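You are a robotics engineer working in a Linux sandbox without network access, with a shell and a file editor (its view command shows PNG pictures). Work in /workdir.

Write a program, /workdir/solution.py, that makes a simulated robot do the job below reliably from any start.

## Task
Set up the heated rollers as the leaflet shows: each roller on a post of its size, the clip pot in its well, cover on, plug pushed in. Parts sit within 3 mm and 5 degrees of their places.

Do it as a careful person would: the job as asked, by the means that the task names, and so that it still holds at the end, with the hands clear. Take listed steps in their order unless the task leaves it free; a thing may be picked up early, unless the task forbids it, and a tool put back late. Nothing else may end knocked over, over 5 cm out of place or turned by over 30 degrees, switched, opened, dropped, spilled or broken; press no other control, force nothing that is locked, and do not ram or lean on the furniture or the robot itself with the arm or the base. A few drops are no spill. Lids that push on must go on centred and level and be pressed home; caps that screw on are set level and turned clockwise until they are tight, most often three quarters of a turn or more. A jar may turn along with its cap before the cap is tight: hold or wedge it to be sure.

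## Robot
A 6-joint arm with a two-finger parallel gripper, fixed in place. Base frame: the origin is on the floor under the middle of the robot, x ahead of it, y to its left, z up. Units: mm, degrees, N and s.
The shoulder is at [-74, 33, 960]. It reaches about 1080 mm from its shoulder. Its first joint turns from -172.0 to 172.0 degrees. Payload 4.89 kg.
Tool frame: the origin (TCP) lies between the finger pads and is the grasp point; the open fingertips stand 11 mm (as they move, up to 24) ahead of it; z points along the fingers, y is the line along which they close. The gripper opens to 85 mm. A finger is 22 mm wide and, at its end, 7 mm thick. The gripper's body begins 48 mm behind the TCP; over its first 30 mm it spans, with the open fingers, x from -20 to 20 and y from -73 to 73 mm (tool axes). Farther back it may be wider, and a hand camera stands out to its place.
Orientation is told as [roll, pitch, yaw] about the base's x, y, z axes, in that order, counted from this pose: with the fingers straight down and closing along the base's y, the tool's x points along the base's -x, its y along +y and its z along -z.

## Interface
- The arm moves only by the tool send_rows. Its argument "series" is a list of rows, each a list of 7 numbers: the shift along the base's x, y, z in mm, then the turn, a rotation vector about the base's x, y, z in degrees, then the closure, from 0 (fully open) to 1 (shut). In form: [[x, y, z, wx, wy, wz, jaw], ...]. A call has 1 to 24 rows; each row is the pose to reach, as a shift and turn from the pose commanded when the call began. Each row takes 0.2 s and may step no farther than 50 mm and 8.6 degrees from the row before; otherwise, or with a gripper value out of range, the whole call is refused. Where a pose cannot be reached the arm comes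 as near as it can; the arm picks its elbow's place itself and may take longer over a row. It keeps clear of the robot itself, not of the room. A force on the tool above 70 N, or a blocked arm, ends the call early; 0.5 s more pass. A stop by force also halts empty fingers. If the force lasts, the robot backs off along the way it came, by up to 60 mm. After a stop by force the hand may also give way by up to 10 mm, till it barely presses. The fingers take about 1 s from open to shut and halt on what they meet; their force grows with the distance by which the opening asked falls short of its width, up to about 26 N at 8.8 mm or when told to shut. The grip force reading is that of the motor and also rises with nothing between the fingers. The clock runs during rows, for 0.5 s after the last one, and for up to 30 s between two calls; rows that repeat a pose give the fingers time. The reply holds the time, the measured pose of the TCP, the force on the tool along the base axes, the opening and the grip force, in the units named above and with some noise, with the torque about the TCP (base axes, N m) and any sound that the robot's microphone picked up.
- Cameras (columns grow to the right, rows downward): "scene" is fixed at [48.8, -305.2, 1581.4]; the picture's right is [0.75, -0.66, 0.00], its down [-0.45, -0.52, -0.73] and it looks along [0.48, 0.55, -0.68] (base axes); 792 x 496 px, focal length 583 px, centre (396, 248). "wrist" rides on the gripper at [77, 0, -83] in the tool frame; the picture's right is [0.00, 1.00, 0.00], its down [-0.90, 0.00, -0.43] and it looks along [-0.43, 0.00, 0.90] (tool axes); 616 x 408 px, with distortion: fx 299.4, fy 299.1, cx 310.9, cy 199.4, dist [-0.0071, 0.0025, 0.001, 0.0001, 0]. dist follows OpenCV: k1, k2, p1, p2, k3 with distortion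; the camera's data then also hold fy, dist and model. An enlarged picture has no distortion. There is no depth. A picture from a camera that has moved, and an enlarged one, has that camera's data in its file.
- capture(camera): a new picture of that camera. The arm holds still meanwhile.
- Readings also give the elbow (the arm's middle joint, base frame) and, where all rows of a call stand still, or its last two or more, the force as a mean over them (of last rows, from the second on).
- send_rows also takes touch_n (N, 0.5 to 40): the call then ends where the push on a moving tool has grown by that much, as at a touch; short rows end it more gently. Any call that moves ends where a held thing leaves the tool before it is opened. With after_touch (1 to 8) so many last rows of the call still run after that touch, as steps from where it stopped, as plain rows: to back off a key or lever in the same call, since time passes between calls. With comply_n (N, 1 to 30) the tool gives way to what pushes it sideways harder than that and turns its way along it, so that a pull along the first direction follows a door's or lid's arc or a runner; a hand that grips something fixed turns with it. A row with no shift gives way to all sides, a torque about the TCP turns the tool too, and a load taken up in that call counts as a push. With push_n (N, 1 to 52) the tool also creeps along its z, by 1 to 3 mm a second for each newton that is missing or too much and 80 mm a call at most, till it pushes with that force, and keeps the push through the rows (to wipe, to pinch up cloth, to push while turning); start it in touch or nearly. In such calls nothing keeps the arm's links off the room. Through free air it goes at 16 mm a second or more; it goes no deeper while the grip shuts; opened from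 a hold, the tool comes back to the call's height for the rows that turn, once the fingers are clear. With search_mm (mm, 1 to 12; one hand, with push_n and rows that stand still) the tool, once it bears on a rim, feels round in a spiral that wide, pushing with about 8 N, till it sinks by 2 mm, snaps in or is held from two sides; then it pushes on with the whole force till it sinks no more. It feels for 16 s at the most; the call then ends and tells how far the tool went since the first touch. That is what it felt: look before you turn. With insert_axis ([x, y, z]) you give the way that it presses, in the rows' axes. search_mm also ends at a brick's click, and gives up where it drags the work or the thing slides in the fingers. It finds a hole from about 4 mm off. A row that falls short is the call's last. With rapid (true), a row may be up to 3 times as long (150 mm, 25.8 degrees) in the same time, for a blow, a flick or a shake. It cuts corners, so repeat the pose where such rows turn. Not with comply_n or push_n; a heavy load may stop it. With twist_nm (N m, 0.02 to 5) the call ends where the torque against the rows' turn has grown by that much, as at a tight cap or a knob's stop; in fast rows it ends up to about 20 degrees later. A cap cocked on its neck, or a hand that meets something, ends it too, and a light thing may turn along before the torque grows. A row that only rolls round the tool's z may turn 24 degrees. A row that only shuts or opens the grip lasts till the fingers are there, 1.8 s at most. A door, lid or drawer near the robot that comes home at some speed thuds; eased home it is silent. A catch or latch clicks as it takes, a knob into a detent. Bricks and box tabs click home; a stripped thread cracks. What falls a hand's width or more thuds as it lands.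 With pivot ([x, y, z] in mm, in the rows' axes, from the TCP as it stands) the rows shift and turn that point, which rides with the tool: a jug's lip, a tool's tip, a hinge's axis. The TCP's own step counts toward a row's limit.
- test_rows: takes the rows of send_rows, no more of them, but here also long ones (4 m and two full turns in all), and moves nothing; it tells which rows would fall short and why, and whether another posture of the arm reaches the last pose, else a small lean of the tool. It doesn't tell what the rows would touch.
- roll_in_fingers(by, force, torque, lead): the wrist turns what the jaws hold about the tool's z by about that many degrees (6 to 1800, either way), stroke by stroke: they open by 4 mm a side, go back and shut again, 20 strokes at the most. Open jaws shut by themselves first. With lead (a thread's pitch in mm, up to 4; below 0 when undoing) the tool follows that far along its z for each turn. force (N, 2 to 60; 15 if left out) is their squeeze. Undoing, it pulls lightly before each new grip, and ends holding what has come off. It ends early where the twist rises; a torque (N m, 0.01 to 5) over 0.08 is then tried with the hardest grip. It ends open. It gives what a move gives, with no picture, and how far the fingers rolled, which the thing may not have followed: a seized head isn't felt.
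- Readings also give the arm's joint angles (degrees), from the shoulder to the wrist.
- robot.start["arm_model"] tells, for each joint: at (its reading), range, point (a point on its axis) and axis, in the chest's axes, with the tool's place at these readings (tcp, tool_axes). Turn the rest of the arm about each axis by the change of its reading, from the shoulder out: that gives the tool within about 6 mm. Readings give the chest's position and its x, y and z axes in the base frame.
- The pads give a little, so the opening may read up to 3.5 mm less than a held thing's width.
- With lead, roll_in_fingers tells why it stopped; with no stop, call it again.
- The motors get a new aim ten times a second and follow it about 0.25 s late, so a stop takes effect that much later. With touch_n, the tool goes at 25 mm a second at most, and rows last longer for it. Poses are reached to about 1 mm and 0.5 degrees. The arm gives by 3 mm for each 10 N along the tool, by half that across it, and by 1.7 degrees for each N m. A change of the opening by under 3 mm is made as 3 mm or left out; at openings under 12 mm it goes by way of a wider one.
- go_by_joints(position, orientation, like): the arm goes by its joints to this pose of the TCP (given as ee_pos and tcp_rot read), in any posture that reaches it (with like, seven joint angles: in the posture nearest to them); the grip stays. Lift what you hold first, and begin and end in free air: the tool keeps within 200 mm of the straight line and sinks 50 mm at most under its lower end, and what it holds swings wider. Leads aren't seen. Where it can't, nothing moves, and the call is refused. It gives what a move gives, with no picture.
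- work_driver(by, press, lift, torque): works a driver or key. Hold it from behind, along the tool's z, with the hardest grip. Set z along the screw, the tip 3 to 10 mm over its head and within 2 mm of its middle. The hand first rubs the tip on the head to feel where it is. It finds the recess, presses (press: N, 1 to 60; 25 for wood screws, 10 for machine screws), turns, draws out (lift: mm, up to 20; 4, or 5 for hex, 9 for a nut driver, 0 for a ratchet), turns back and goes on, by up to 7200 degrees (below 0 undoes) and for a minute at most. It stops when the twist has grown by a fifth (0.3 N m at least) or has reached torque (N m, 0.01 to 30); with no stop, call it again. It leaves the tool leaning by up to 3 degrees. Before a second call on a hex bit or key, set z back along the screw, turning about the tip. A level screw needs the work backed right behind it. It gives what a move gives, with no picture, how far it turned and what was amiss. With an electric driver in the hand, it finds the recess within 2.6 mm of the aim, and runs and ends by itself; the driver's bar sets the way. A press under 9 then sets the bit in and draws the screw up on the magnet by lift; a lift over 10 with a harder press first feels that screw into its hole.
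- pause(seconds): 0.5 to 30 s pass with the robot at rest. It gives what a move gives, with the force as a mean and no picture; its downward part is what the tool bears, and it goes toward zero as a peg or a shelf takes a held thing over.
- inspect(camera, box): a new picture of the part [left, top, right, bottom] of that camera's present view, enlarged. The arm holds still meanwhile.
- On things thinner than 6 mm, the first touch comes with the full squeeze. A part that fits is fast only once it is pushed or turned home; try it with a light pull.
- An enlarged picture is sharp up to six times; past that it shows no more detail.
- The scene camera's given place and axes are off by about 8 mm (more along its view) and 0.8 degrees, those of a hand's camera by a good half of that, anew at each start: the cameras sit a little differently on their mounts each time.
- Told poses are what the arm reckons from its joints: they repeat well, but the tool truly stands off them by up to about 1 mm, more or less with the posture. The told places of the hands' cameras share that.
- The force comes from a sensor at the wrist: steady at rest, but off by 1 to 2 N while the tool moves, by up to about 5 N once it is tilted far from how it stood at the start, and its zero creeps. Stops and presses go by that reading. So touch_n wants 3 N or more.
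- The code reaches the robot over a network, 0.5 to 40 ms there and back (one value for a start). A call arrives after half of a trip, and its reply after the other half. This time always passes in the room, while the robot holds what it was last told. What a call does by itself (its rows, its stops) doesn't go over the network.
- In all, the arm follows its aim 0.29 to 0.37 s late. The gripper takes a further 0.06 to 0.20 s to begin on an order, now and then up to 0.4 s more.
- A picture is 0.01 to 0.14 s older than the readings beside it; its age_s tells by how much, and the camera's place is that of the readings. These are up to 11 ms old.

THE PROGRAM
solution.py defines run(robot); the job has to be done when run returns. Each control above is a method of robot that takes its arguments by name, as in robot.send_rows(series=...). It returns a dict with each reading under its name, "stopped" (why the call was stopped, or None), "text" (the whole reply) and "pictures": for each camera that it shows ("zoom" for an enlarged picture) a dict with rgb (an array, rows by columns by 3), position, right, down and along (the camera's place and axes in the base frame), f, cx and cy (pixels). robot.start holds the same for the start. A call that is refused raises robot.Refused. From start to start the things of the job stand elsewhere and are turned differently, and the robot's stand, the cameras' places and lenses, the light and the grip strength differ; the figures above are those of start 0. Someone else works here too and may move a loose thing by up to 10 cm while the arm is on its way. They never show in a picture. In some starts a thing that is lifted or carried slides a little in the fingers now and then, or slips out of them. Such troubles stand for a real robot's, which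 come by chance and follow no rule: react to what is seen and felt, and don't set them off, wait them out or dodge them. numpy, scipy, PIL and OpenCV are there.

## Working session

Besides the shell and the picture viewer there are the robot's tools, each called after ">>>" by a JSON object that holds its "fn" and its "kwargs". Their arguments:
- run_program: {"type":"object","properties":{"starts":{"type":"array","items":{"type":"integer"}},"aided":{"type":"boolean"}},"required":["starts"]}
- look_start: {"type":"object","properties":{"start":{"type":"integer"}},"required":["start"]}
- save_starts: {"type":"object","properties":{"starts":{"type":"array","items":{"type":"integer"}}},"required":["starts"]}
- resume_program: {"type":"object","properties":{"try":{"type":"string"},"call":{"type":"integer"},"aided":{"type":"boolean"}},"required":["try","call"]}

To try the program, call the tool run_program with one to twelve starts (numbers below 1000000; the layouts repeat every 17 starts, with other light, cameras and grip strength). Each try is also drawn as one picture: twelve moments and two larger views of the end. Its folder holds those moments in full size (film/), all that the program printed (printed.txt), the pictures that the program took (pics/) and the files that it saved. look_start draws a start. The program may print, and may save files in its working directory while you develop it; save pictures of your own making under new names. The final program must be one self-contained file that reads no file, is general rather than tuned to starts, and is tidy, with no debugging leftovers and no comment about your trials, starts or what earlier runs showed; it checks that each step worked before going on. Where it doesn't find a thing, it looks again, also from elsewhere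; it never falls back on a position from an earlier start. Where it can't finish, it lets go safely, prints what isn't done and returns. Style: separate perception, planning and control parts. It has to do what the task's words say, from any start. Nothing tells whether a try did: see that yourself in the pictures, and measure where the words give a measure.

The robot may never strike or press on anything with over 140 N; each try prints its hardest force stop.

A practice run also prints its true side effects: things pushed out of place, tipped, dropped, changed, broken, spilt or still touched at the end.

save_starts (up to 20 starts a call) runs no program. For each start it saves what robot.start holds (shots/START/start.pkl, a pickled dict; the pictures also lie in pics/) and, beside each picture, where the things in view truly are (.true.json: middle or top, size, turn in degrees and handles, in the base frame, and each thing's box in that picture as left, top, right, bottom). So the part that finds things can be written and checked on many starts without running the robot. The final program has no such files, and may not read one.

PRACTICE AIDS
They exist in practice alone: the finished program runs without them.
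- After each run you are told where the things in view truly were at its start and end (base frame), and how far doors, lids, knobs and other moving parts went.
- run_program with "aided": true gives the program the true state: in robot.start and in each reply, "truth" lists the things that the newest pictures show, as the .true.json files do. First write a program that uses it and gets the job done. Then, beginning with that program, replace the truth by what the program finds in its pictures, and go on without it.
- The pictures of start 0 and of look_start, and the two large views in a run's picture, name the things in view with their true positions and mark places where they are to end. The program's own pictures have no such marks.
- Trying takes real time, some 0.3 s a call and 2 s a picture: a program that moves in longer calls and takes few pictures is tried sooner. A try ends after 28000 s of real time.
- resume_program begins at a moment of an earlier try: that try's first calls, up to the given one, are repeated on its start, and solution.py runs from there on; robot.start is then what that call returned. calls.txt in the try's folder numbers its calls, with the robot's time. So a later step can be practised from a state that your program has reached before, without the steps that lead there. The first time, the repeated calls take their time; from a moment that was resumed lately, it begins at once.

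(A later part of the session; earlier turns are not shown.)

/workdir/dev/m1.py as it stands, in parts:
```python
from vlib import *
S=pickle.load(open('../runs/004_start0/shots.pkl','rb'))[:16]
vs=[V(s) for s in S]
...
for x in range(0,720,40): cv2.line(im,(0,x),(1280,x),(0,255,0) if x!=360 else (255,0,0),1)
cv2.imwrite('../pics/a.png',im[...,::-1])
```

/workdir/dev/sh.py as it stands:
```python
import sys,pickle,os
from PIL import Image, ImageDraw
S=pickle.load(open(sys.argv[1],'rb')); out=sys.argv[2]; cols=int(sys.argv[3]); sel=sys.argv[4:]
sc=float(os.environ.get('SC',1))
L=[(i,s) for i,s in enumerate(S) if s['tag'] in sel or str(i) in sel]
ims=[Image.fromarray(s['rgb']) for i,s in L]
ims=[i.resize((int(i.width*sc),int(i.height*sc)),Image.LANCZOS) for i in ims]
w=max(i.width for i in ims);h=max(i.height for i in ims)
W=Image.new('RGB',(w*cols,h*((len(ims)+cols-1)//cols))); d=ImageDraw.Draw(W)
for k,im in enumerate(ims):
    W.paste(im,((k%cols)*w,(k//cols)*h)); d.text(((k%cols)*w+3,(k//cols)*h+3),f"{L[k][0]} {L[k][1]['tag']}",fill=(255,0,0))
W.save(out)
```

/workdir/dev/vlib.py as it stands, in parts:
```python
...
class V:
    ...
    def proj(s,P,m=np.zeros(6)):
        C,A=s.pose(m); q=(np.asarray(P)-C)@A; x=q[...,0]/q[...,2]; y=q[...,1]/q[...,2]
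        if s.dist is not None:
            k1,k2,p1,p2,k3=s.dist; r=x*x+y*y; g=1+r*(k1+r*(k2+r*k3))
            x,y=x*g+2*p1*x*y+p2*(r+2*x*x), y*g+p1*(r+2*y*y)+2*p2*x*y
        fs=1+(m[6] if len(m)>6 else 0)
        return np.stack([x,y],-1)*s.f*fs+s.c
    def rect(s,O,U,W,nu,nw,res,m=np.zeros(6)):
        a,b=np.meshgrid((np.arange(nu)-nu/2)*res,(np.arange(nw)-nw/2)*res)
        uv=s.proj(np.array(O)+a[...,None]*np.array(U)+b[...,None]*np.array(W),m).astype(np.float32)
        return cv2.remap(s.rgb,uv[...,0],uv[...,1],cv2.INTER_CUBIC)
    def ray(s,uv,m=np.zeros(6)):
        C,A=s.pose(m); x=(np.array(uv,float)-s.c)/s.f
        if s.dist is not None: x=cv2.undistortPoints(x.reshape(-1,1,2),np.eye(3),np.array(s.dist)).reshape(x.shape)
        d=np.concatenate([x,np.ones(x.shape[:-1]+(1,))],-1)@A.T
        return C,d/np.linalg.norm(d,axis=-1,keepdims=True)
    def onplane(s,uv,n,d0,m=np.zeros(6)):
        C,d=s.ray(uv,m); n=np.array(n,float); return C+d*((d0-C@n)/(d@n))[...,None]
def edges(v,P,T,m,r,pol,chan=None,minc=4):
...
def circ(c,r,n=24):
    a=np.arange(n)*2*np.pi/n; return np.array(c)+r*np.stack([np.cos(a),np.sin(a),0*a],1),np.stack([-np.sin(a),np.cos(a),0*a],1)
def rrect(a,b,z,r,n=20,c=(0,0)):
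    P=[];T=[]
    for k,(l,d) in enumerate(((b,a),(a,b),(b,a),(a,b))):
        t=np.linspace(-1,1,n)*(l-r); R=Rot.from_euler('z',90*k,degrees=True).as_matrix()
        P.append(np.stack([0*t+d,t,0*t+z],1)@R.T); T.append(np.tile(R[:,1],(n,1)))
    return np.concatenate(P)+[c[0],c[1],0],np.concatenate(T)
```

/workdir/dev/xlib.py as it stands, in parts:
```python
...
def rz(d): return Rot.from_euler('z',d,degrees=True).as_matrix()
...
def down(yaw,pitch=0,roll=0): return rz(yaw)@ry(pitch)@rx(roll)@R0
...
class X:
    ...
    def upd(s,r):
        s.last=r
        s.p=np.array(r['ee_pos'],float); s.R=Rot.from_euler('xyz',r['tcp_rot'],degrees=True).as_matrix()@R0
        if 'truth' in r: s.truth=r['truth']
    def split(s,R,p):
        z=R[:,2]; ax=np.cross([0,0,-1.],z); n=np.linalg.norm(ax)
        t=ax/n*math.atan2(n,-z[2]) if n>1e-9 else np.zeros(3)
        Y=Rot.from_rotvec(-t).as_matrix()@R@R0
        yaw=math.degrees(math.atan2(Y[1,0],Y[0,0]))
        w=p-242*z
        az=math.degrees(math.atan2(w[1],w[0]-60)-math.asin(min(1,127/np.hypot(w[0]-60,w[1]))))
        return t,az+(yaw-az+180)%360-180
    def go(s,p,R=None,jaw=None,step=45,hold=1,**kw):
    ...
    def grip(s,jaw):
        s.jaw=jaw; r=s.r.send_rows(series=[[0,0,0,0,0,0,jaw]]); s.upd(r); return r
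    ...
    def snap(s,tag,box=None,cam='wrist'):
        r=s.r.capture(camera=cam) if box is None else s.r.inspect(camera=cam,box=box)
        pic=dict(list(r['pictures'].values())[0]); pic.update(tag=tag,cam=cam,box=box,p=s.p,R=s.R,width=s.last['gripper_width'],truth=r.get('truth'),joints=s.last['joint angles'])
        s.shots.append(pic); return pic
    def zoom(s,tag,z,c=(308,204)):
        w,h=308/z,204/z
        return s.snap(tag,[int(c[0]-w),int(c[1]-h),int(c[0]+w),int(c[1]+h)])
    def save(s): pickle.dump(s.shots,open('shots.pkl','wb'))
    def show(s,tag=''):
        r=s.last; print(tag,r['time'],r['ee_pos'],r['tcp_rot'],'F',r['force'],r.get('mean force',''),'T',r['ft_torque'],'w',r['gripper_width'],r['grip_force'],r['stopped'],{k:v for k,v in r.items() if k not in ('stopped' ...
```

View /workdir/pics/a.png

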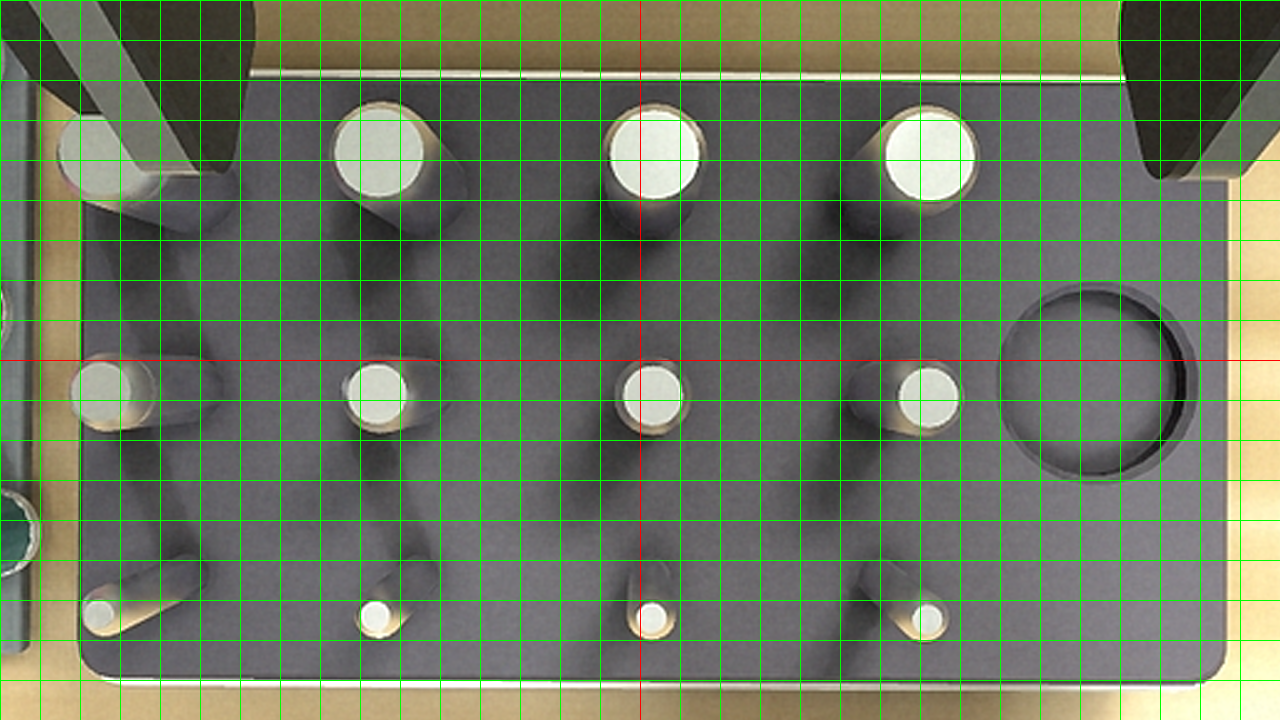

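```bash
cd /workdir/dev && cat > m2.py <<'EOF'
from vlib import *
S=pickle.load(open('../runs/004_start0/shots.pkl','rb'))[:16]
vs=[V(s) for s in S]
names='hx hy yaw x0 pitch y0 y1 y2 r0 r1 r2 zp a b zd wx wy wr m0 m1 m2 m3 m4 m5 fs'.split()
p=np.array([555,310,-90,57,57,-49,-3,47,3,6,9.3,846,142,74,795,112,0,24,0,0,0,0,0,0,0.])
def model(p):
    out=[]
    for j in range(3):
        for i in range(4): out.append(circ([p[3]-p[4]*i,p[5+j],p[11]],p[8+j],16)+(-1,))
    out.append(rrect(p[12],p[13],p[14],12,25)+(1,))
    R=Rot.from_euler('z',p[2],degrees=True).as_matrix()
    P=np.concatenate([o[0] for o in out])@R.T+[p[0],p[1],0]; T=np.concatenate([o[1] for o in out])@R.T
    return P,T,np.concatenate([[o[2]]*len(o[0]) for o in out])
def fit(p,free,r,use):
    P,T,pol=model(p); obs=[]
    for v in use:
        rr=max(2,r*v.f[0]/300)
        e,n,ok=edges(v,P,T,p[18:],rr,0) if 0 else (None,)*3
        e1,n,ok1=edges(v,P,T,p[18:],int(rr),1); e2,n,ok2=edges(v,P,T,p[18:],int(rr),-1)
        sel=pol<0  # normal points inward/outward according to handedness
        e=np.where(sel[:,None],e1,e2) if SG else np.where(sel[:,None],e2,e1); ok=np.where(sel,ok1,ok2) if SG else np.where(sel,ok2,ok1)
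        obs.append((v,e,n,ok))
    def res(x):
        q=p.copy(); q[free]=x; P,T,_=model(q)
        return np.concatenate([((v.proj(P[ok],q[18:])-e[ok])*n[ok]).sum(1)*300/v.f[0] for v,e,n,ok in obs])
    s=least_squares(res,p[free],loss='cauchy',f_scale=max(.2,r/8),x_scale='jac'); q=p.copy(); q[free]=s.x
    print(r,len(s.fun),np.median(np.abs(s.fun))); return q
SG=1
base=[0,1,2,18,19,20,21,22,23]
p[18]=4;p[19]=3
import sys
for r in (10,8,6,4): p=fit(p,base,r,vs)
print(np.round(p,2))
for r in (3,2,1.5,1.5): p=fit(p,base+[3,4,5,6,7,8,9,10,11,12,13,14],r,vs)
print(dict(zip(names,np.round(p,2).tolist())))
q=fit(p,base+[3,4,5,6,7,8,9,10,11,12,13,14,24],1.5,vs);print(dict(zip(names,np.round(q,3).tolist())))
q=fit(p,base+[3,4,5,6,7,8,9,10,11,12,13,14],1.5,vs[::2]);print(dict(zip(names,np.round(q,2).tolist())))
q=fit(p,base+[3,4,5,6,7,8,9,10,11,12,13,14],1.5,vs[1::2]);print(dict(zip(names,np.round(q,2).tolist())))
np.save('p0.npy',p)
ims=[]
for v in vs[1::2][:6]:
    im=v.rgb.copy()
    for u in v.proj(model(p)[0],p[18:]): cv2.circle(im,tuple(np.int32(u*16)),8,(255,0,0),-1,cv2.LINE_AA,4)
    ims.append(im)
cv2.imwrite('../pics/a.png',np.vstack([np.hstack(ims[:2]),np.hstack(ims[2:4])])[...,::-1])
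EOF
python3 m2.py
```

```text
10 4143 0.7307874206458204
8 4117 0.6917590071057845
6 4065 0.6601570460448702
4 3954 0.5703831533731256
[ 5.5517e+02  3.1129e+02 -8.9360e+01  5.7000e+01  5.7000e+01 -4.9000e+01
 -3.0000e+00  4.7000e+01  3.0000e+00  6.0000e+00  9.3000e+00  8.4600e+02
  1.4200e+02  7.4000e+01  7.9500e+02  1.1200e+02  0.0000e+00  2.4000e+01
  2.4300e+00  1.8800e+00  2.6700e+00 -6.4000e-01  4.1000e-01 -9.6000e-01
  0.0000e+00]
3 3737 0.1892977559195584
2 3812 0.17757469009722432
1.5 3764 0.16785658229879988
1.5 3763 0.16958299852994954
{'hx': 555.2, 'hy': 310.59, 'yaw': -89.51, 'x0': 55.16, 'pitch': 56.04, 'y0': -48.03, 'y1': -2.96, 'y2': 46.12, 'r0': 3.07, 'r1': 6.07, 'r2': 9.09, 'zp': 845.99, 'a': 141.39, 'b': 74.05, 'zd': 795.65, 'wx': 112.0, 'wy': 0.0, 'wr': 24.0, 'm0': 3.93, 'm1': 3.09, 'm2': 5.07, 'm3': -0.39, 'm4': 0.06, 'm5': -0.84, 'fs': 0.0}
1.5 3765 0.16803032906786508
{'hx': 555.198, 'hy': 310.586, 'yaw': -89.499, 'x0': 55.247, 'pitch': 56.142, 'y0': -48.113, 'y1': -2.961, 'y2': 46.21, 'r0': 3.072, 'r1': 6.086, 'r2': 9.105, 'zp': 846.127, 'a': 141.654, 'b': 74.195, 'zd': 795.771, 'wx': 112.0, 'wy': 0.0, 'wr': 24.0, 'm0': 3.935, 'm1': 3.135, 'm2': 5.044, 'm3': -0.388, 'm4': 0.06, 'm5': -0.846, 'fs': -0.002}
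1.5 2025 0.17388608618126963
{'hx': 555.2, 'hy': 310.56, 'yaw': -89.53, 'x0': 55.21, 'pitch': 56.1, 'y0': -48.13, 'y1': -2.99, 'y2': 46.21, 'r0': 3.1, 'r1': 6.1, 'r2': 9.14, 'zp': 846.01, 'a': 141.58, 'b': 74.14, 'zd': 795.41, 'wx': 112.0, 'wy': 0.0, 'wr': 24.0, 'm0': 3.96, 'm1': 2.96, 'm2': 4.77, 'm3': -0.43, 'm4': 0.05, 'm5': -0.82, 'fs': 0.0}
1.5 1740 0.13846688773771923
{'hx': 555.18, 'hy': 310.66, 'yaw': -89.5, 'x0': 55.0, 'pitch': 55.83, 'y0': -47.81, 'y1': -2.92, 'y2': 45.92, 'r0': 3.03, 'r1': 6.03, 'r2': 9.01, 'zp': 845.74, 'a': 140.76, 'b': 73.78, 'zd': 795.82, 'wx': 112.0, 'wy': 0.0, 'wr': 24.0, 'm0': 3.86, 'm1': 3.24, 'm2': 6.2, 'm3': -0.35, 'm4': 0.08, 'm5': -0.84, 'fs': 0.0}
```

View /workdir/pics/a.png

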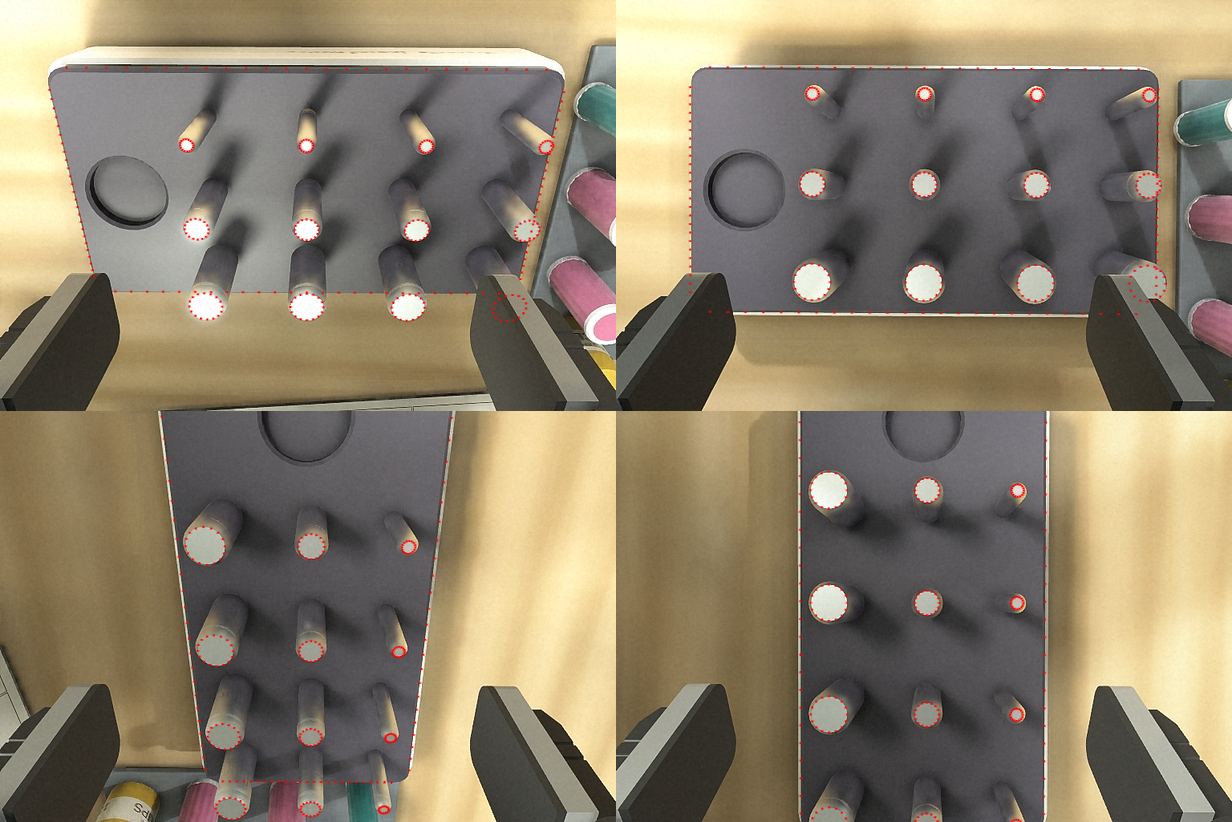

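```bash
cd /workdir/dev && cat > m3.py <<'EOF'
from vlib import *
m=np.load('p0.npy')[18:24]
S=pickle.load(open('../runs/005_start0/shots.pkl','rb')); S4=pickle.load(open('../runs/004_start0/shots.pkl','rb'))
H=np.array([555.2,310.6,740]); RH=Rot.from_euler('z',-89.5,degrees=True).as_matrix()
def h(p): return RH.T@(np.array(p)-H)
def grid(im,res,step,lab):
    im=im.copy(); Hh,W=im.shape[:2]; k=step/res; ov=im.copy()
    for i in range(-30,31):
        x=int(W/2+i*k); y=int(Hh/2+i*k); c=(255,0,0) if i==0 else (0,255,0)
        cv2.line(ov,(x,0),(x,Hh),c,1); cv2.line(ov,(0,y),(W,y),c,1)
    im=cv2.addWeighted(im,.65,ov,.35,0); cv2.putText(im,lab,(5,15),0,.5,(255,255,0)); return im
ims=[]
for i in (14,15): ims.append(grid(V(S[i]).rect(H+RH@[145,30,30],RH[:,1],[0,0,-1],600,400,0.15,m),0.15,5,'inlet c=(145,30,30)'))
ims.append(grid(V(S4[3]).rect(H+RH@[110,0,56],RH[:,0],-RH[:,1],600,400,0.15,m),0.15,5,'well (110,0,56)'))
for i in (17,18): ims.append(grid(V(S[i]).rect([704,90,752],[1,0,0],[0,-1,0],600,400,0.15,m),0.15,5,'plug z752'))
ims.append(grid(V(S[24]).rect([561,-45,841],[1,0,0],[0,-1,0],600,400,0.15,m),0.15,5,'handle z841'))
cv2.imwrite('../pics/a.png',np.vstack([np.hstack(ims[:3]),np.hstack(ims[3:])])[...,::-1])
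def tri(obs):
    A=np.zeros((3,3));b=np.zeros(3);L=[]
    for s,uv in obs:
        C,d=V(s).ray(uv,m); M=np.eye(3)-np.outer(d,d); A+=M;b+=M@C;L.append((M,C))
    p=np.linalg.solve(A,b); return p,[round(np.linalg.norm(M@(p-C)),2) for M,C in L]
for a,b in (((199,119),(831-616,159)),((328,120),(939-616,113)),((328,168),(939-616,160)),((195,168),(827-616,206))):
    p,e=tri([(S[14],a),(S[15],b)]); print(np.round(h(p),1),e, np.round(h(V(S[14]).onplane(a,RH[:,0],RH[:,0]@H+145,m)),1))
v=V(S[14])
for y in (66,261,292,296,329,352):
    print(y,[np.round(h(v.onplane((300,y),RH[:,0],RH[:,0]@H+x,m)),1) for x in (145,142)], np.round(h(v.onplane((300,y),[0,0,1],796,m)),1),np.round(h(v.onplane((300,y),[0,0,1],790,m)),1))
EOF
python3 m3.py
```

```text
[145.9  39.1  18.9] [np.float64(0.18), np.float64(0.18)] [145.   39.2  17.7]
[146.3  19.4  19.2] [np.float64(0.11), np.float64(0.11)] [145.   19.3  17.7]
[146.2  19.3  29.3] [np.float64(0.07), np.float64(0.07)] [145.   19.3  28.1]
[146.   38.9  29.4] [np.float64(0.06), np.float64(0.06)] [145.   39.   28.3]
66 [array([145. ,  23.9,   5.3]), array([142. ,  24. ,   1.9])] [189.8  22.5  56. ] [184.5  22.7  50. ]
261 [array([145. ,  23.1,  46.5]), array([142. ,  23.1,  43.9])] [155.9  22.8  56. ] [149.  23.  50.]
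292 [array([145. ,  23. ,  52.1]), array([142. ,  23. ,  49.6])] [149.6  22.8  56. ] [142.5  23.   50. ]
296 [array([145. ,  22.9,  52.8]), array([142. ,  23. ,  50.3])] [148.8  22.9  56. ] [141.6  23.   50. ]
329 [array([145. ,  22.8,  58.6]), array([142. ,  22.9,  56.2])] [141.7  22.9  56. ] [134.2  23.1  50. ]
352 [array([145. ,  22.7,  62.5]), array([142. ,  22.8,  60.2])] [136.6  22.9  56. ] [128.8  23.1  50. ]
```

View /workdir/pics/a.png

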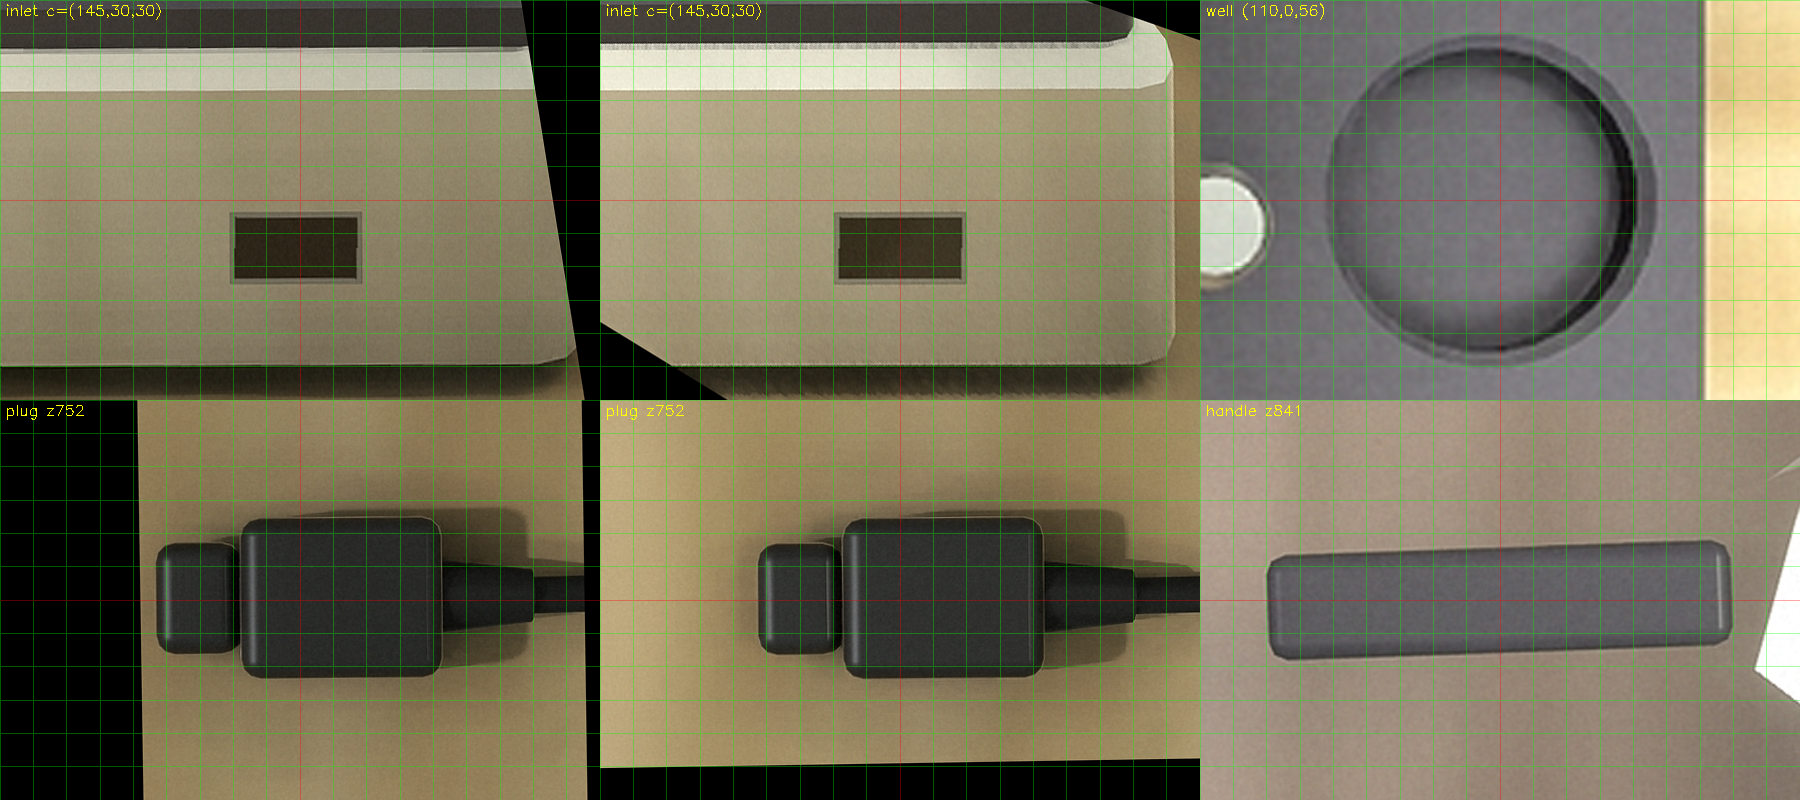

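```bash
cd /workdir/dev && cat > e1.py <<'EOF'
H=np.array([555.2,310.6,740]); RH=rz(-89.5)
def W(*p): return H+RH@np.array(p,float)
def jw(w): return 1-w/85.
def tr(x,name,p):
    x.snap('t',None,'scene') if 0 else None
    c=[t for t in x.truth if name in t['name']]
    print('   truth',[(t['centre'],t['yaw'],t['tilt']) for t in sorted(c,key=lambda t:np.linalg.norm(np.array(t['centre'])-p))[:1]])
def run(robot):
    x=X(robot)
    x.go([450,550,950])
    for name,c,d,gy,post,py,off in (('large',(594,748,810),38,0,(55,46),90,0),('large',(632,658,810),38,90,(-1,46),90,1.5),('medium',(380,695,802),32,0,(55,-3),0,2.5),('small',(500,658,810),25,90,(55,-48),0,0),('small',(510,497,810),25,0,(-1,-48),0,4)):
        c=np.array(c,float)
        x.go([c[0],c[1],930],down(gy),jw(d+14)); x.go(c+[0,0,55],hold=2); x.zoom('pre',2,(308,240))
        x.go(c+[0,0,-4],hold=2); x.show('at'); x.grip(1); x.show('grip')
        x.go([c[0],c[1],930]); x.show('lift')
        p=W(*post,106)+[off,0,0]
        x.go([p[0],p[1],930],down(py)); x.go(p+[0,0,58+8],hold=3); x.show('above'); x.zoom('held',2,(308,260))
        x.go(p+[0,0,58-56],touch_n=8); x.show('in')
        if x.p[2]>870:
            r=robot.send_rows(series=[[0,0,0,0,0,0,1]]*2,push_n=8,search_mm=5); x.upd(r); x.show('search'); x.cp=x.p.copy()
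            x.go([x.p[0],x.p[1],848],touch_n=8); x.show('in2')
        x.grip(jw(d+8)); x.show('open'); x.go([x.p[0],x.p[1],930]); x.zoom('placed',2,(308,220)); tr(x,name,p)
    c=np.array([708,521,808.]); d=45
    x.go([c[0],c[1],930],down(0),jw(d+14)); x.go(c+[0,0,55],hold=2); x.zoom('pre',2,(308,240))
    x.go(c+[0,0,-4],hold=2); x.grip(1); x.show('grip'); x.go([c[0],c[1],940]); x.show('lift')
    p=W(109,0,56); x.go([p[0],p[1],940],down(90)); x.go(p+[0,0,56+8],hold=3); x.zoom('held',2,(308,260))
    x.go(p+[0,0,56-20],touch_n=8); x.show('in'); x.grip(jw(d+8)); x.go([x.p[0],x.p[1],940]); x.zoom('placed',2,(308,220)); tr(x,'pot',p)
    c=np.array([561,-45,843.])
    x.go([c[0],c[1],940],down(2),jw(40)); x.go(c+[0,0,5],hold=2); x.grip(1); x.show('grip'); x.go([c[0],c[1],1000],hold=3); x.show('lift'); x.snap('held')
    x.go([H[0],H[1],1000],down(90.5),hold=3); x.snap('held'); x.go([H[0],H[1],915],hold=3); x.show('low'); x.snap('held')
    x.go([H[0],H[1],890],touch_n=8); x.show('cover in'); x.grip(jw(40)); x.go([H[0],H[1],1000]); x.snap('placed'); tr(x,'cover',H)
    c=np.array([710.5,90,740.])
    x.go([c[0],c[1],950],down(180),jw(44)); x.show('over plug'); x.go([c[0],c[1],950],down(0)); x.go(c+[0,0,27],hold=2); x.show('at'); x.grip(1); x.show('grip')
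    x.go(c+[0,0,60],hold=3); x.show('lift'); x.zoom('held',3,(308,230))
    p=W(145+28+15,30,27+15.5); x.go([p[0],p[1],800],down(-89.5),hold=3); x.show('turn')
    x.go(p,hold=3); x.show('front'); x.zoom('held',2,(308,200)); x.snap('sc',[420,280,520,340],'scene')
    x.save()
EOF
cat xlib.py e1.py > ../solution.py
```

```text
(no output)
```

>>> {"fn": "run_program", "kwargs": {"starts": [0], "aided": true}}

```text
start 0: the program ran to its end; ended at 197 s after 112 calls; force stops 0; side effects: hr cover is still touched; hr plug is still touched; picture: runs/006_start0/film.png
truly, at the start (base frame, mm): large hair roller middle [594.0, 748.0, 779.0], turned 125.0 degrees; large hair roller middle [632.0, 658.0, 779.0], turned -90.0 degrees; large hair roller middle [500.0, 591.0, 779.0], turned -90.0 degrees; large hair roller middle [583.0, 577.0, 779.0], turned 86.0 degrees; medium hair roller middle [380.0, 695.0, 771.0], turned -53.0 degrees; medium hair roller middle [572.0, 509.0, 779.0], turned 31.0 degrees; medium hair roller middle [645.0, 512.0, 779.0], turned -155.0 degrees; medium hair roller middle [566.0, 658.0, 779.0], turned -90.0 degrees; small hair roller middle [500.0, 658.0, 779.0], turned -90.0 degrees; small hair roller middle [510.0, 497.0, 779.0], turned 36.0 degrees; small hair roller middle [769.0, 667.0, 752.0], turned 89.0 degrees; small hair roller middle [632.0, 591.0, 779.0], turned -90.0 degrees; clip pot middle [708.0, 521.0, 778.0], turned -90.0 degrees; roller cover middle [561.0, -45.0, 791.0], turned 2.0 degrees; heater plug middle [704.0, 90.0, 748.0], turned 90.0 degrees
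truly, at the end (base frame, mm): large hair roller middle [562.0, 282.0, 828.0], turned -156.0 degrees; large hair roller middle [500.0, 591.0, 779.0], turned -90.0 degrees; medium hair roller middle [510.0, 254.0, 829.0], turned -16.0 degrees; small hair roller middle [530.0, 301.0, 810.0], turned 171.0 degrees; small hair roller middle [507.0, 312.0, 829.0], turned 41.0 degrees; roller cover middle [555.0, 340.0, 845.0], turned 90.0 degrees; heater plug middle [587.0, 132.0, 771.0], turned 1.0 degrees; roller heater middle [555.0, 311.0, 793.0], turned -90.0 degrees; heater cord middle [824.0, 35.0, 774.0]; roller leaflet middle [887.0, 346.0, 873.0], turned -85.0 degrees
32.9 0.1 None {}
   truth [([507.0, 311.0, 829.0], 41.0, 0)]
grip 143.2 [708.4, 521.3, 804.4] [-0.2, -0.3, 0.0] F [-0.6, 0.0, 0.1] [-0.41, -0.03, 0.12] T [-0.01, -0.09, 0.01] w 0.0 21.4 None {}
lift 144.9 [708.2, 520.9, 940.4] [-0.2, -0.3, 0.0] F [-0.1, 0.2, -0.3]  T [-0.03, -0.01, 0.0] w 0.0 21.0 None {}
in 151.7 [556.0, 201.4, 832.9] [-0.2, -0.2, 89.8] F [0.2, 0.3, 0.2]  T [-0.06, 0.04, 0.01] w 0.0 20.6 None {}
   truth [([685.0, 612.0, 778.0], -86.0, 0)]
grip 161.1 [561.0, -45.3, 848.9] [0.0, -0.1, 2.0] F [0.4, -0.1, 0.0] [-0.13, -0.01, 0.34] T [-0.09, -0.21, -0.03] w 16.1 25.4 None {}
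lift 163.1 [560.9, -44.8, 999.8] [-0.1, -0.1, 2.1] F [-0.2, -0.2, -3.8] [-0.6, 0.11, -3.15] T [0.02, -0.04, -0.03] w 16.1 25.8 None {}
low 168.4 [555.9, 310.6, 919.9] [-0.2, 0.1, 90.5] F [1.1, 0.1, 7.3] [1.09, 0.46, 5.85] T [-0.17, 0.06, 0.0] w 16.1 25.5 None {}
STOP 169.4 [556.1, 310.8, 920.1] [-0.2, 0.2, 90.5] F [-0.1, 0.3, -0.8]  T [0.07, -0.04, 0.05] w 16.1 25.7 stopped in row 1: the force on the tool changed by as much as was asked; the commanded pose now lies on the row's line, as far along as the tool got {'stopped in row 1': "the force on the tool changed by as much as was asked; the commanded pose now lies on the row's line, as far along as the tool got"}
cover in 169.4 [556.1, 310.8, 920.1] [-0.2, 0.2, 90.5] F [-0.1, 0.3, -0.8]  T [0.07, -0.04, 0.05] w 16.1 25.7 stopped in row 1: the force on the tool changed by as much as was asked; the commanded pose now lies on the row's line, as far along as the tool got {'stopped in row 1': "the force on the tool changed by as much as was asked; the commanded pose now lies on the row's line, as far along as the tool got"}
   truth [([556.0, 307.0, 863.0], 91.0, 6)]
over plug 180.5 [710.1, 88.5, 949.5] [-0.1, -0.8, -179.5] F [-0.2, 0.3, 0.0]  T [-0.05, -0.02, 0.0] w 44.4 0.0 None {}
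at 188.5 [710.0, 89.8, 766.4] [0.0, -0.5, -0.1] F [0.1, -0.4, 0.3] [0.69, -0.09, -0.22] T [0.05, 0.02, 0.0] w 44.4 0.0 None {}
grip 190.0 [710.0, 89.8, 766.5] [0.0, -0.5, -0.1] F [0.3, -0.2, 0.3] [0.24, -0.26, 0.37] T [0.04, 0.04, 0.0] w 24.0 25.3 None {}
lift 191.4 [709.4, 89.6, 799.3] [0.0, -0.5, -0.1] F [0.0, -0.1, -0.6] [-0.11, -0.19, -0.21] T [0.02, 0.02, -0.01] w 24.0 26.2 None {}
turn 195.0 [585.9, 122.9, 799.1] [0.0, -0.4, -89.3] F [0.9, 0.1, 0.0] [0.84, -0.07, -0.2] T [0.04, 0.1, 0.04] w 24.0 25.6 None {}
front 196.5 [587.1, 125.0, 789.0] [0.5, 1.3, -89.0] F [-0.7, 4.6, 15.4] [-0.82, 4.83, 15.3] T [0.94, -0.09, 0.16] w 24.0 25.8 None {}
```

```bash
cd /workdir; cut -c1-330 runs/006_start0/printed.txt | sed 's/ None {}//' | grep -v -E '^(at|open)' ; S=runs/006_start0/shots.pkl; python3 dev/sh.py $S pics/a.png 3 0 1 2 9 10 16 20 22 23 24
```

```text
STOP 4.7 [582.7, 732.5, 930.7] [0.1, -0.1, 0.0] F [-0.2, -0.1, -0.3]  T [0.01, -0.03, 0.0] w 52.3 0.0 None {'out of reach, approached as far as the arm can': 'row 6 (row 6: joint 3 at its end (1 is at the shoulder); short by 19.0 mm and 0.0 degrees)'}
STOP 5.7 [590.5, 743.9, 875.4] [0.4, -0.3, 0.0] F [-0.1, -0.1, -0.6]  T [0.0, -0.02, 0.01] w 52.3 0.0 None {'out of reach, approached as far as the arm can': 'row 2 (row 2: joint 3 at its end (1 is at the shoulder); short by 12.0 mm and 0.0 degrees)'}
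grip 9.0 [594.3, 748.0, 806.5] [0.3, -0.3, 0.0] F [-0.1, 0.3, 0.0] [-0.04, 0.16, -0.03] T [-0.04, -0.02, 0.0] w 37.7 25.1
STOP 10.0 [593.1, 746.5, 868.6] [0.8, -0.7, 0.0] F [0.1, 0.3, -0.7]  T [-0.04, 0.02, -0.01] w 37.7 25.6 None {'out of reach, approached as far as the arm can': 'row 2 (row 2: joint 3 at its end (1 is at the shoulder); short by 21.0 mm and 0.0 degrees)'}
lift 10.0 [593.1, 746.5, 868.6] [0.8, -0.7, 0.0] F [0.1, 0.3, -0.7]  T [-0.04, 0.02, -0.01] w 37.7 25.6 None {'out of reach, approached as far as the arm can': 'row 2 (row 2: joint 3 at its end (1 is at the shoulder); short by 21.0 mm and 0.0 degrees)'}
above 14.9 [601.6, 255.4, 911.8] [-0.1, 0.3, 89.8] F [0.0, -0.2, -0.5] [0.05, 0.03, -0.48] T [0.02, 0.0, 0.01] w 36.7 23.7
STOP 15.9 [601.9, 255.5, 909.8] [-0.1, 0.3, 89.8] F [-0.1, 0.1, 0.6]  T [0.0, -0.05, 0.02] w 36.7 23.1 stopped in row 1: the force on the tool changed by as much as was asked; the commanded pose now lies on the row's line, as far along as the tool got {'stopped in row 1': "the force on the tool changed by as much as was asked; t
in 15.9 [601.9, 255.5, 909.8] [-0.1, 0.3, 89.8] F [-0.1, 0.1, 0.6]  T [0.0, -0.05, 0.02] w 36.7 23.1 stopped in row 1: the force on the tool changed by as much as was asked; the commanded pose now lies on the row's line, as far along as the tool got {'stopped in row 1': "the force on the tool changed by as much as was asked; the
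search 33.1 [597.4, 258.2, 909.4] [0.0, 0.6, 89.8] F [-1.8, -2.1, 7.6] [-0.23, -0.19, 7.42] T [-0.1, 0.09, -0.01] w 36.7 23.5 None {'the tool went since the first touch': [-4.7, 2.8, 0.0]}
STOP 34.1 [597.7, 258.6, 909.2] [0.0, 0.5, 89.8] F [-0.1, -0.3, 1.2]  T [-0.04, -0.02, -0.02] w 36.7 23.0 stopped in row 1: the force on the tool changed by as much as was asked; the commanded pose now lies on the row's line, as far along as the tool got {'stopped in row 1': "the force on the tool changed by as much as was asked
in2 34.1 [597.7, 258.6, 909.2] [0.0, 0.5, 89.8] F [-0.1, -0.3, 1.2]  T [-0.04, -0.02, -0.02] w 36.7 23.0 stopped in row 1: the force on the tool changed by as much as was asked; the commanded pose now lies on the row's line, as far along as the tool got {'stopped in row 1': "the force on the tool changed by as much as was asked;
   truth [([584.0, 287.0, 849.0], -158.0, 68)]
grip 43.7 [632.1, 658.3, 806.4] [0.1, -0.5, 90.3] F [0.0, -0.1, 0.2] [0.0, -0.11, 0.05] T [0.0, 0.0, 0.01] w 37.9 25.0
lift 45.1 [631.6, 658.1, 929.8] [0.1, -0.5, 90.3] F [0.0, 0.2, -0.5]  T [-0.04, 0.0, -0.02] w 37.9 25.1
above 49.0 [602.6, 312.3, 912.1] [0.1, -0.5, 90.3] F [0.0, -0.1, -0.3] [0.2, -0.04, -0.46] T [0.01, 0.0, 0.01] w 37.9 25.4
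STOP 52.2 [601.6, 311.1, 856.3] [0.1, -0.5, 90.3] F [-0.5, -0.5, 0.3]  T [0.0, -0.01, 0.0] w 37.9 25.7 stopped in row 3: the force on the tool changed by as much as was asked; the commanded pose now lies on the row's line, as far along as the tool got {'stopped in row 3': "the force on the tool changed by as much as was asked; t
in 52.2 [601.6, 311.1, 856.3] [0.1, -0.5, 90.3] F [-0.5, -0.5, 0.3]  T [0.0, -0.01, 0.0] w 37.9 25.7 stopped in row 3: the force on the tool changed by as much as was asked; the commanded pose now lies on the row's line, as far along as the tool got {'stopped in row 3': "the force on the tool changed by as much as was asked; the
   truth [([601.0, 311.0, 829.0], -90.0, 0)]
grip 64.0 [379.5, 695.2, 797.9] [0.1, 0.1, -0.2] F [-0.2, -0.1, 0.4] [-0.34, -0.13, 0.36] T [0.03, -0.03, -0.01] w 31.7 25.4
lift 65.4 [380.0, 695.4, 929.9] [0.1, 0.2, -0.2] F [0.1, 0.2, -0.6]  T [-0.02, 0.01, -0.01] w 31.7 25.5
above 69.8 [552.0, 255.2, 919.4] [0.1, 0.8, -0.1] F [-15.1, 0.1, 18.2] [-14.82, 0.09, 18.15] T [-0.02, 0.35, -0.03] w 30.7 25.6
STOP 70.9 [554.1, 254.7, 916.7] [0.1, 0.6, -0.1] F [-1.4, -0.3, 1.2]  T [0.01, -0.08, -0.02] w 30.7 25.7 stopped in row 1: the force on the tool changed by as much as was asked; the commanded pose now lies on the row's line, as far along as the tool got {'stopped in row 1': "the force on the tool changed by as much as was asked;
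in 70.9 [554.1, 254.7, 916.7] [0.1, 0.6, -0.1] F [-1.4, -0.3, 1.2]  T [0.01, -0.08, -0.02] w 30.7 25.7 stopped in row 1: the force on the tool changed by as much as was asked; the commanded pose now lies on the row's line, as far along as the tool got {'stopped in row 1': "the force on the tool changed by as much as was asked; t
search 74.8 [548.7, 256.5, 910.4] [0.1, 0.2, -0.6] F [-0.8, -0.2, 0.9] [-4.62, -0.4, 6.02] T [0.0, 0.02, -0.02] w 30.7 26.4 stopped in row 2: it sank and bears again, or is held from two sides; the commanded pose is now the measured one {'the tool went since the first touch': [-5.6, 0.8, -6.0], 'stopped in row 2': 'it sank and b
STOP 75.9 [548.5, 256.7, 910.1] [0.1, 0.3, -0.6] F [-2.5, -0.2, 0.6]  T [0.0, 0.04, -0.03] w 30.7 26.0 stopped in row 1: the force on the tool changed by as much as was asked; the commanded pose now lies on the row's line, as far along as the tool got {'stopped in row 1': "the force on the tool changed by as much as was asked; t
in2 75.9 [548.5, 256.7, 910.1] [0.1, 0.3, -0.6] F [-2.5, -0.2, 0.6]  T [0.0, 0.04, -0.03] w 30.7 26.0 stopped in row 1: the force on the tool changed by as much as was asked; the commanded pose now lies on the row's line, as far along as the tool got {'stopped in row 1': "the force on the tool changed by as much as was asked; th
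   truth [([509.0, 253.0, 829.0], -15.0, 0)]
grip 85.3 [500.9, 657.8, 806.0] [-0.2, 0.1, 89.8] F [-0.2, 0.0, 0.5] [-0.14, 0.03, 0.33] T [-0.01, 0.0, 0.01] w 24.7 26.3
lift 86.7 [500.9, 657.9, 929.3] [-0.2, 0.1, 89.8] F [-0.2, -0.3, -0.2]  T [0.05, -0.03, -0.02] w 24.7 26.0
above 91.3 [508.6, 255.4, 916.9] [0.0, 0.0, 0.0] F [-2.2, -0.1, 12.7] [-1.9, -0.1, 11.79] T [-0.08, 0.1, -0.01] w 24.7 25.5
STOP 93.7 [509.4, 255.3, 884.7] [0.0, -0.4, 0.0] F [-0.4, 0.2, 2.1]  T [0.02, -0.05, 0.01] w 24.7 25.9 stopped in row 2: the force on the tool changed by as much as was asked; the commanded pose now lies on the row's line, as far along as the tool got {'stopped in row 2': "the force on the tool changed by as much as was asked; t
in 93.7 [509.4, 255.3, 884.7] [0.0, -0.4, 0.0] F [-0.4, 0.2, 2.1]  T [0.02, -0.05, 0.01] w 24.7 25.9 stopped in row 2: the force on the tool changed by as much as was asked; the commanded pose now lies on the row's line, as far along as the tool got {'stopped in row 2': "the force on the tool changed by as much as was asked; the
search 110.9 [511.8, 259.8, 884.8] [0.1, -0.3, 0.0] F [-2.0, 1.2, 6.4] [-0.34, -0.06, 7.7] T [-0.03, -0.03, -0.02] w 24.7 25.6 None {'the tool went since the first touch': [3.2, 4.6, 0.0]}
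STOP 111.9 [511.6, 259.9, 884.8] [0.0, -0.4, 0.0] F [-0.2, 0.1, 2.0]  T [-0.02, -0.06, -0.01] w 24.7 26.0 stopped in row 1: the force on the tool changed by as much as was asked; the commanded pose now lies on the row's line, as far along as the tool got {'stopped in row 1': "the force on the tool changed by as much as was asked
in2 111.9 [511.6, 259.9, 884.8] [0.0, -0.4, 0.0] F [-0.2, 0.1, 2.0]  T [-0.02, -0.06, -0.01] w 24.7 26.0 stopped in row 1: the force on the tool changed by as much as was asked; the commanded pose now lies on the row's line, as far along as the tool got {'stopped in row 1': "the force on the tool changed by as much as was asked;
   truth [([511.0, 260.0, 891.0], -180.0, 0)]
grip 120.9 [510.0, 496.2, 805.4] [0.0, 0.2, 0.0] F [0.1, 0.1, 0.5] [-0.02, 0.08, 0.31] T [-0.01, 0.02, 0.01] w 24.7 25.6
lift 122.3 [510.2, 496.4, 929.5] [0.0, 0.2, 0.0] F [0.0, 0.0, -0.8]  T [-0.01, 0.0, -0.02] w 24.7 25.9
above 125.6 [511.4, 310.9, 911.6] [0.0, 0.2, 0.0] F [-0.1, -0.2, -0.2] [-0.08, -0.09, -0.15] T [0.02, -0.03, 0.01] w 24.7 25.2
STOP 126.9 [511.7, 310.9, 903.3] [0.0, 0.2, 0.0] F [-0.1, -0.4, 0.3]  T [0.04, -0.02, 0.0] w 24.7 25.7 stopped in row 1: the force on the tool changed by as much as was asked; the commanded pose now lies on the row's line, as far along as the tool got {'stopped in row 1': "the force on the tool changed by as much as was asked; t
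in 126.9 [511.7, 310.9, 903.3] [0.0, 0.2, 0.0] F [-0.1, -0.4, 0.3]  T [0.04, -0.02, 0.0] w 24.7 25.7 stopped in row 1: the force on the tool changed by as much as was asked; the commanded pose now lies on the row's line, as far along as the tool got {'stopped in row 1': "the force on the tool changed by as much as was asked; the
search 132.6 [508.0, 310.7, 878.7] [0.2, 0.9, 0.0] F [-0.3, -0.1, 0.9] [-0.79, 0.03, 4.97] T [0.01, -0.03, 0.01] w 24.7 25.7 stopped in row 2: it sank and bears again, or is held from two sides; the commanded pose is now the measured one {'the tool went since the first touch': [-3.6, -0.2, -24.5], 'stopped in row 2': 'it sank an
STOP 133.7 [508.0, 310.8, 877.8] [0.2, 0.9, 0.0] F [0.4, 0.4, -0.5]  T [0.0, -0.08, 0.0] w 24.7 25.5 stopped in row 1: the force on the tool changed by as much as was asked; the commanded pose now lies on the row's line, as far along as the tool got {'stopped in row 1': "the force on the tool changed by as much as was asked; the
in2 133.7 [508.0, 310.8, 877.8] [0.2, 0.9, 0.0] F [0.4, 0.4, -0.5]  T [0.0, -0.08, 0.0] w 24.7 25.5 stopped in row 1: the force on the tool changed by as much as was asked; the commanded pose now lies on the row's line, as far along as the tool got {'stopped in row 1': "the force on the tool changed by as much as was asked; the 
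   truth [([507.0, 311.0, 829.0], 41.0, 0)]
grip 143.2 [708.4, 521.3, 804.4] [-0.2, -0.3, 0.0] F [-0.6, 0.0, 0.1] [-0.41, -0.03, 0.12] T [-0.01, -0.09, 0.01] w 0.0 21.4
lift 144.9 [708.2, 520.9, 940.4] [-0.2, -0.3, 0.0] F [-0.1, 0.2, -0.3]  T [-0.03, -0.01, 0.0] w 0.0 21.0
in 151.7 [556.0, 201.4, 832.9] [-0.2, -0.2, 89.8] F [0.2, 0.3, 0.2]  T [-0.06, 0.04, 0.01] w 0.0 20.6
   truth [([685.0, 612.0, 778.0], -86.0, 0)]
grip 161.1 [561.0, -45.3, 848.9] [0.0, -0.1, 2.0] F [0.4, -0.1, 0.0] [-0.13, -0.01, 0.34] T [-0.09, -0.21, -0.03] w 16.1 25.4
lift 163.1 [560.9, -44.8, 999.8] [-0.1, -0.1, 2.1] F [-0.2, -0.2, -3.8] [-0.6, 0.11, -3.15] T [0.02, -0.04, -0.03] w 16.1 25.8
low 168.4 [555.9, 310.6, 919.9] [-0.2, 0.1, 90.5] F [1.1, 0.1, 7.3] [1.09, 0.46, 5.85] T [-0.17, 0.06, 0.0] w 16.1 25.5
STOP 169.4 [556.1, 310.8, 920.1] [-0.2, 0.2, 90.5] F [-0.1, 0.3, -0.8]  T [0.07, -0.04, 0.05] w 16.1 25.7 stopped in row 1: the force on the tool changed by as much as was asked; the commanded pose now lies on the row's line, as far along as the tool got {'stopped in row 1': "the force on the tool changed by as much as was asked
cover in 169.4 [556.1, 310.8, 920.1] [-0.2, 0.2, 90.5] F [-0.1, 0.3, -0.8]  T [0.07, -0.04, 0.05] w 16.1 25.7 stopped in row 1: the force on the tool changed by as much as was asked; the commanded pose now lies on the row's line, as far along as the tool got {'stopped in row 1': "the force on the tool changed by as much as was a
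   truth [([556.0, 307.0, 863.0], 91.0, 6)]
over plug 180.5 [710.1, 88.5, 949.5] [-0.1, -0.8, -179.5] F [-0.2, 0.3, 0.0]  T [-0.05, -0.02, 0.0] w 44.4 0.0
grip 190.0 [710.0, 89.8, 766.5] [0.0, -0.5, -0.1] F [0.3, -0.2, 0.3] [0.24, -0.26, 0.37] T [0.04, 0.04, 0.0] w 24.0 25.3
lift 191.4 [709.4, 89.6, 799.3] [0.0, -0.5, -0.1] F [0.0, -0.1, -0.6] [-0.11, -0.19, -0.21] T [0.02, 0.02, -0.01] w 24.0 26.2
turn 195.0 [585.9, 122.9, 799.1] [0.0, -0.4, -89.3] F [0.9, 0.1, 0.0] [0.84, -0.07, -0.2] T [0.04, 0.1, 0.04] w 24.0 25.6
front 196.5 [587.1, 125.0, 789.0] [0.5, 1.3, -89.0] F [-0.7, 4.6, 15.4] [-0.82, 4.83, 15.3] T [0.94, -0.09, 0.16] w 24.0 25.8
```

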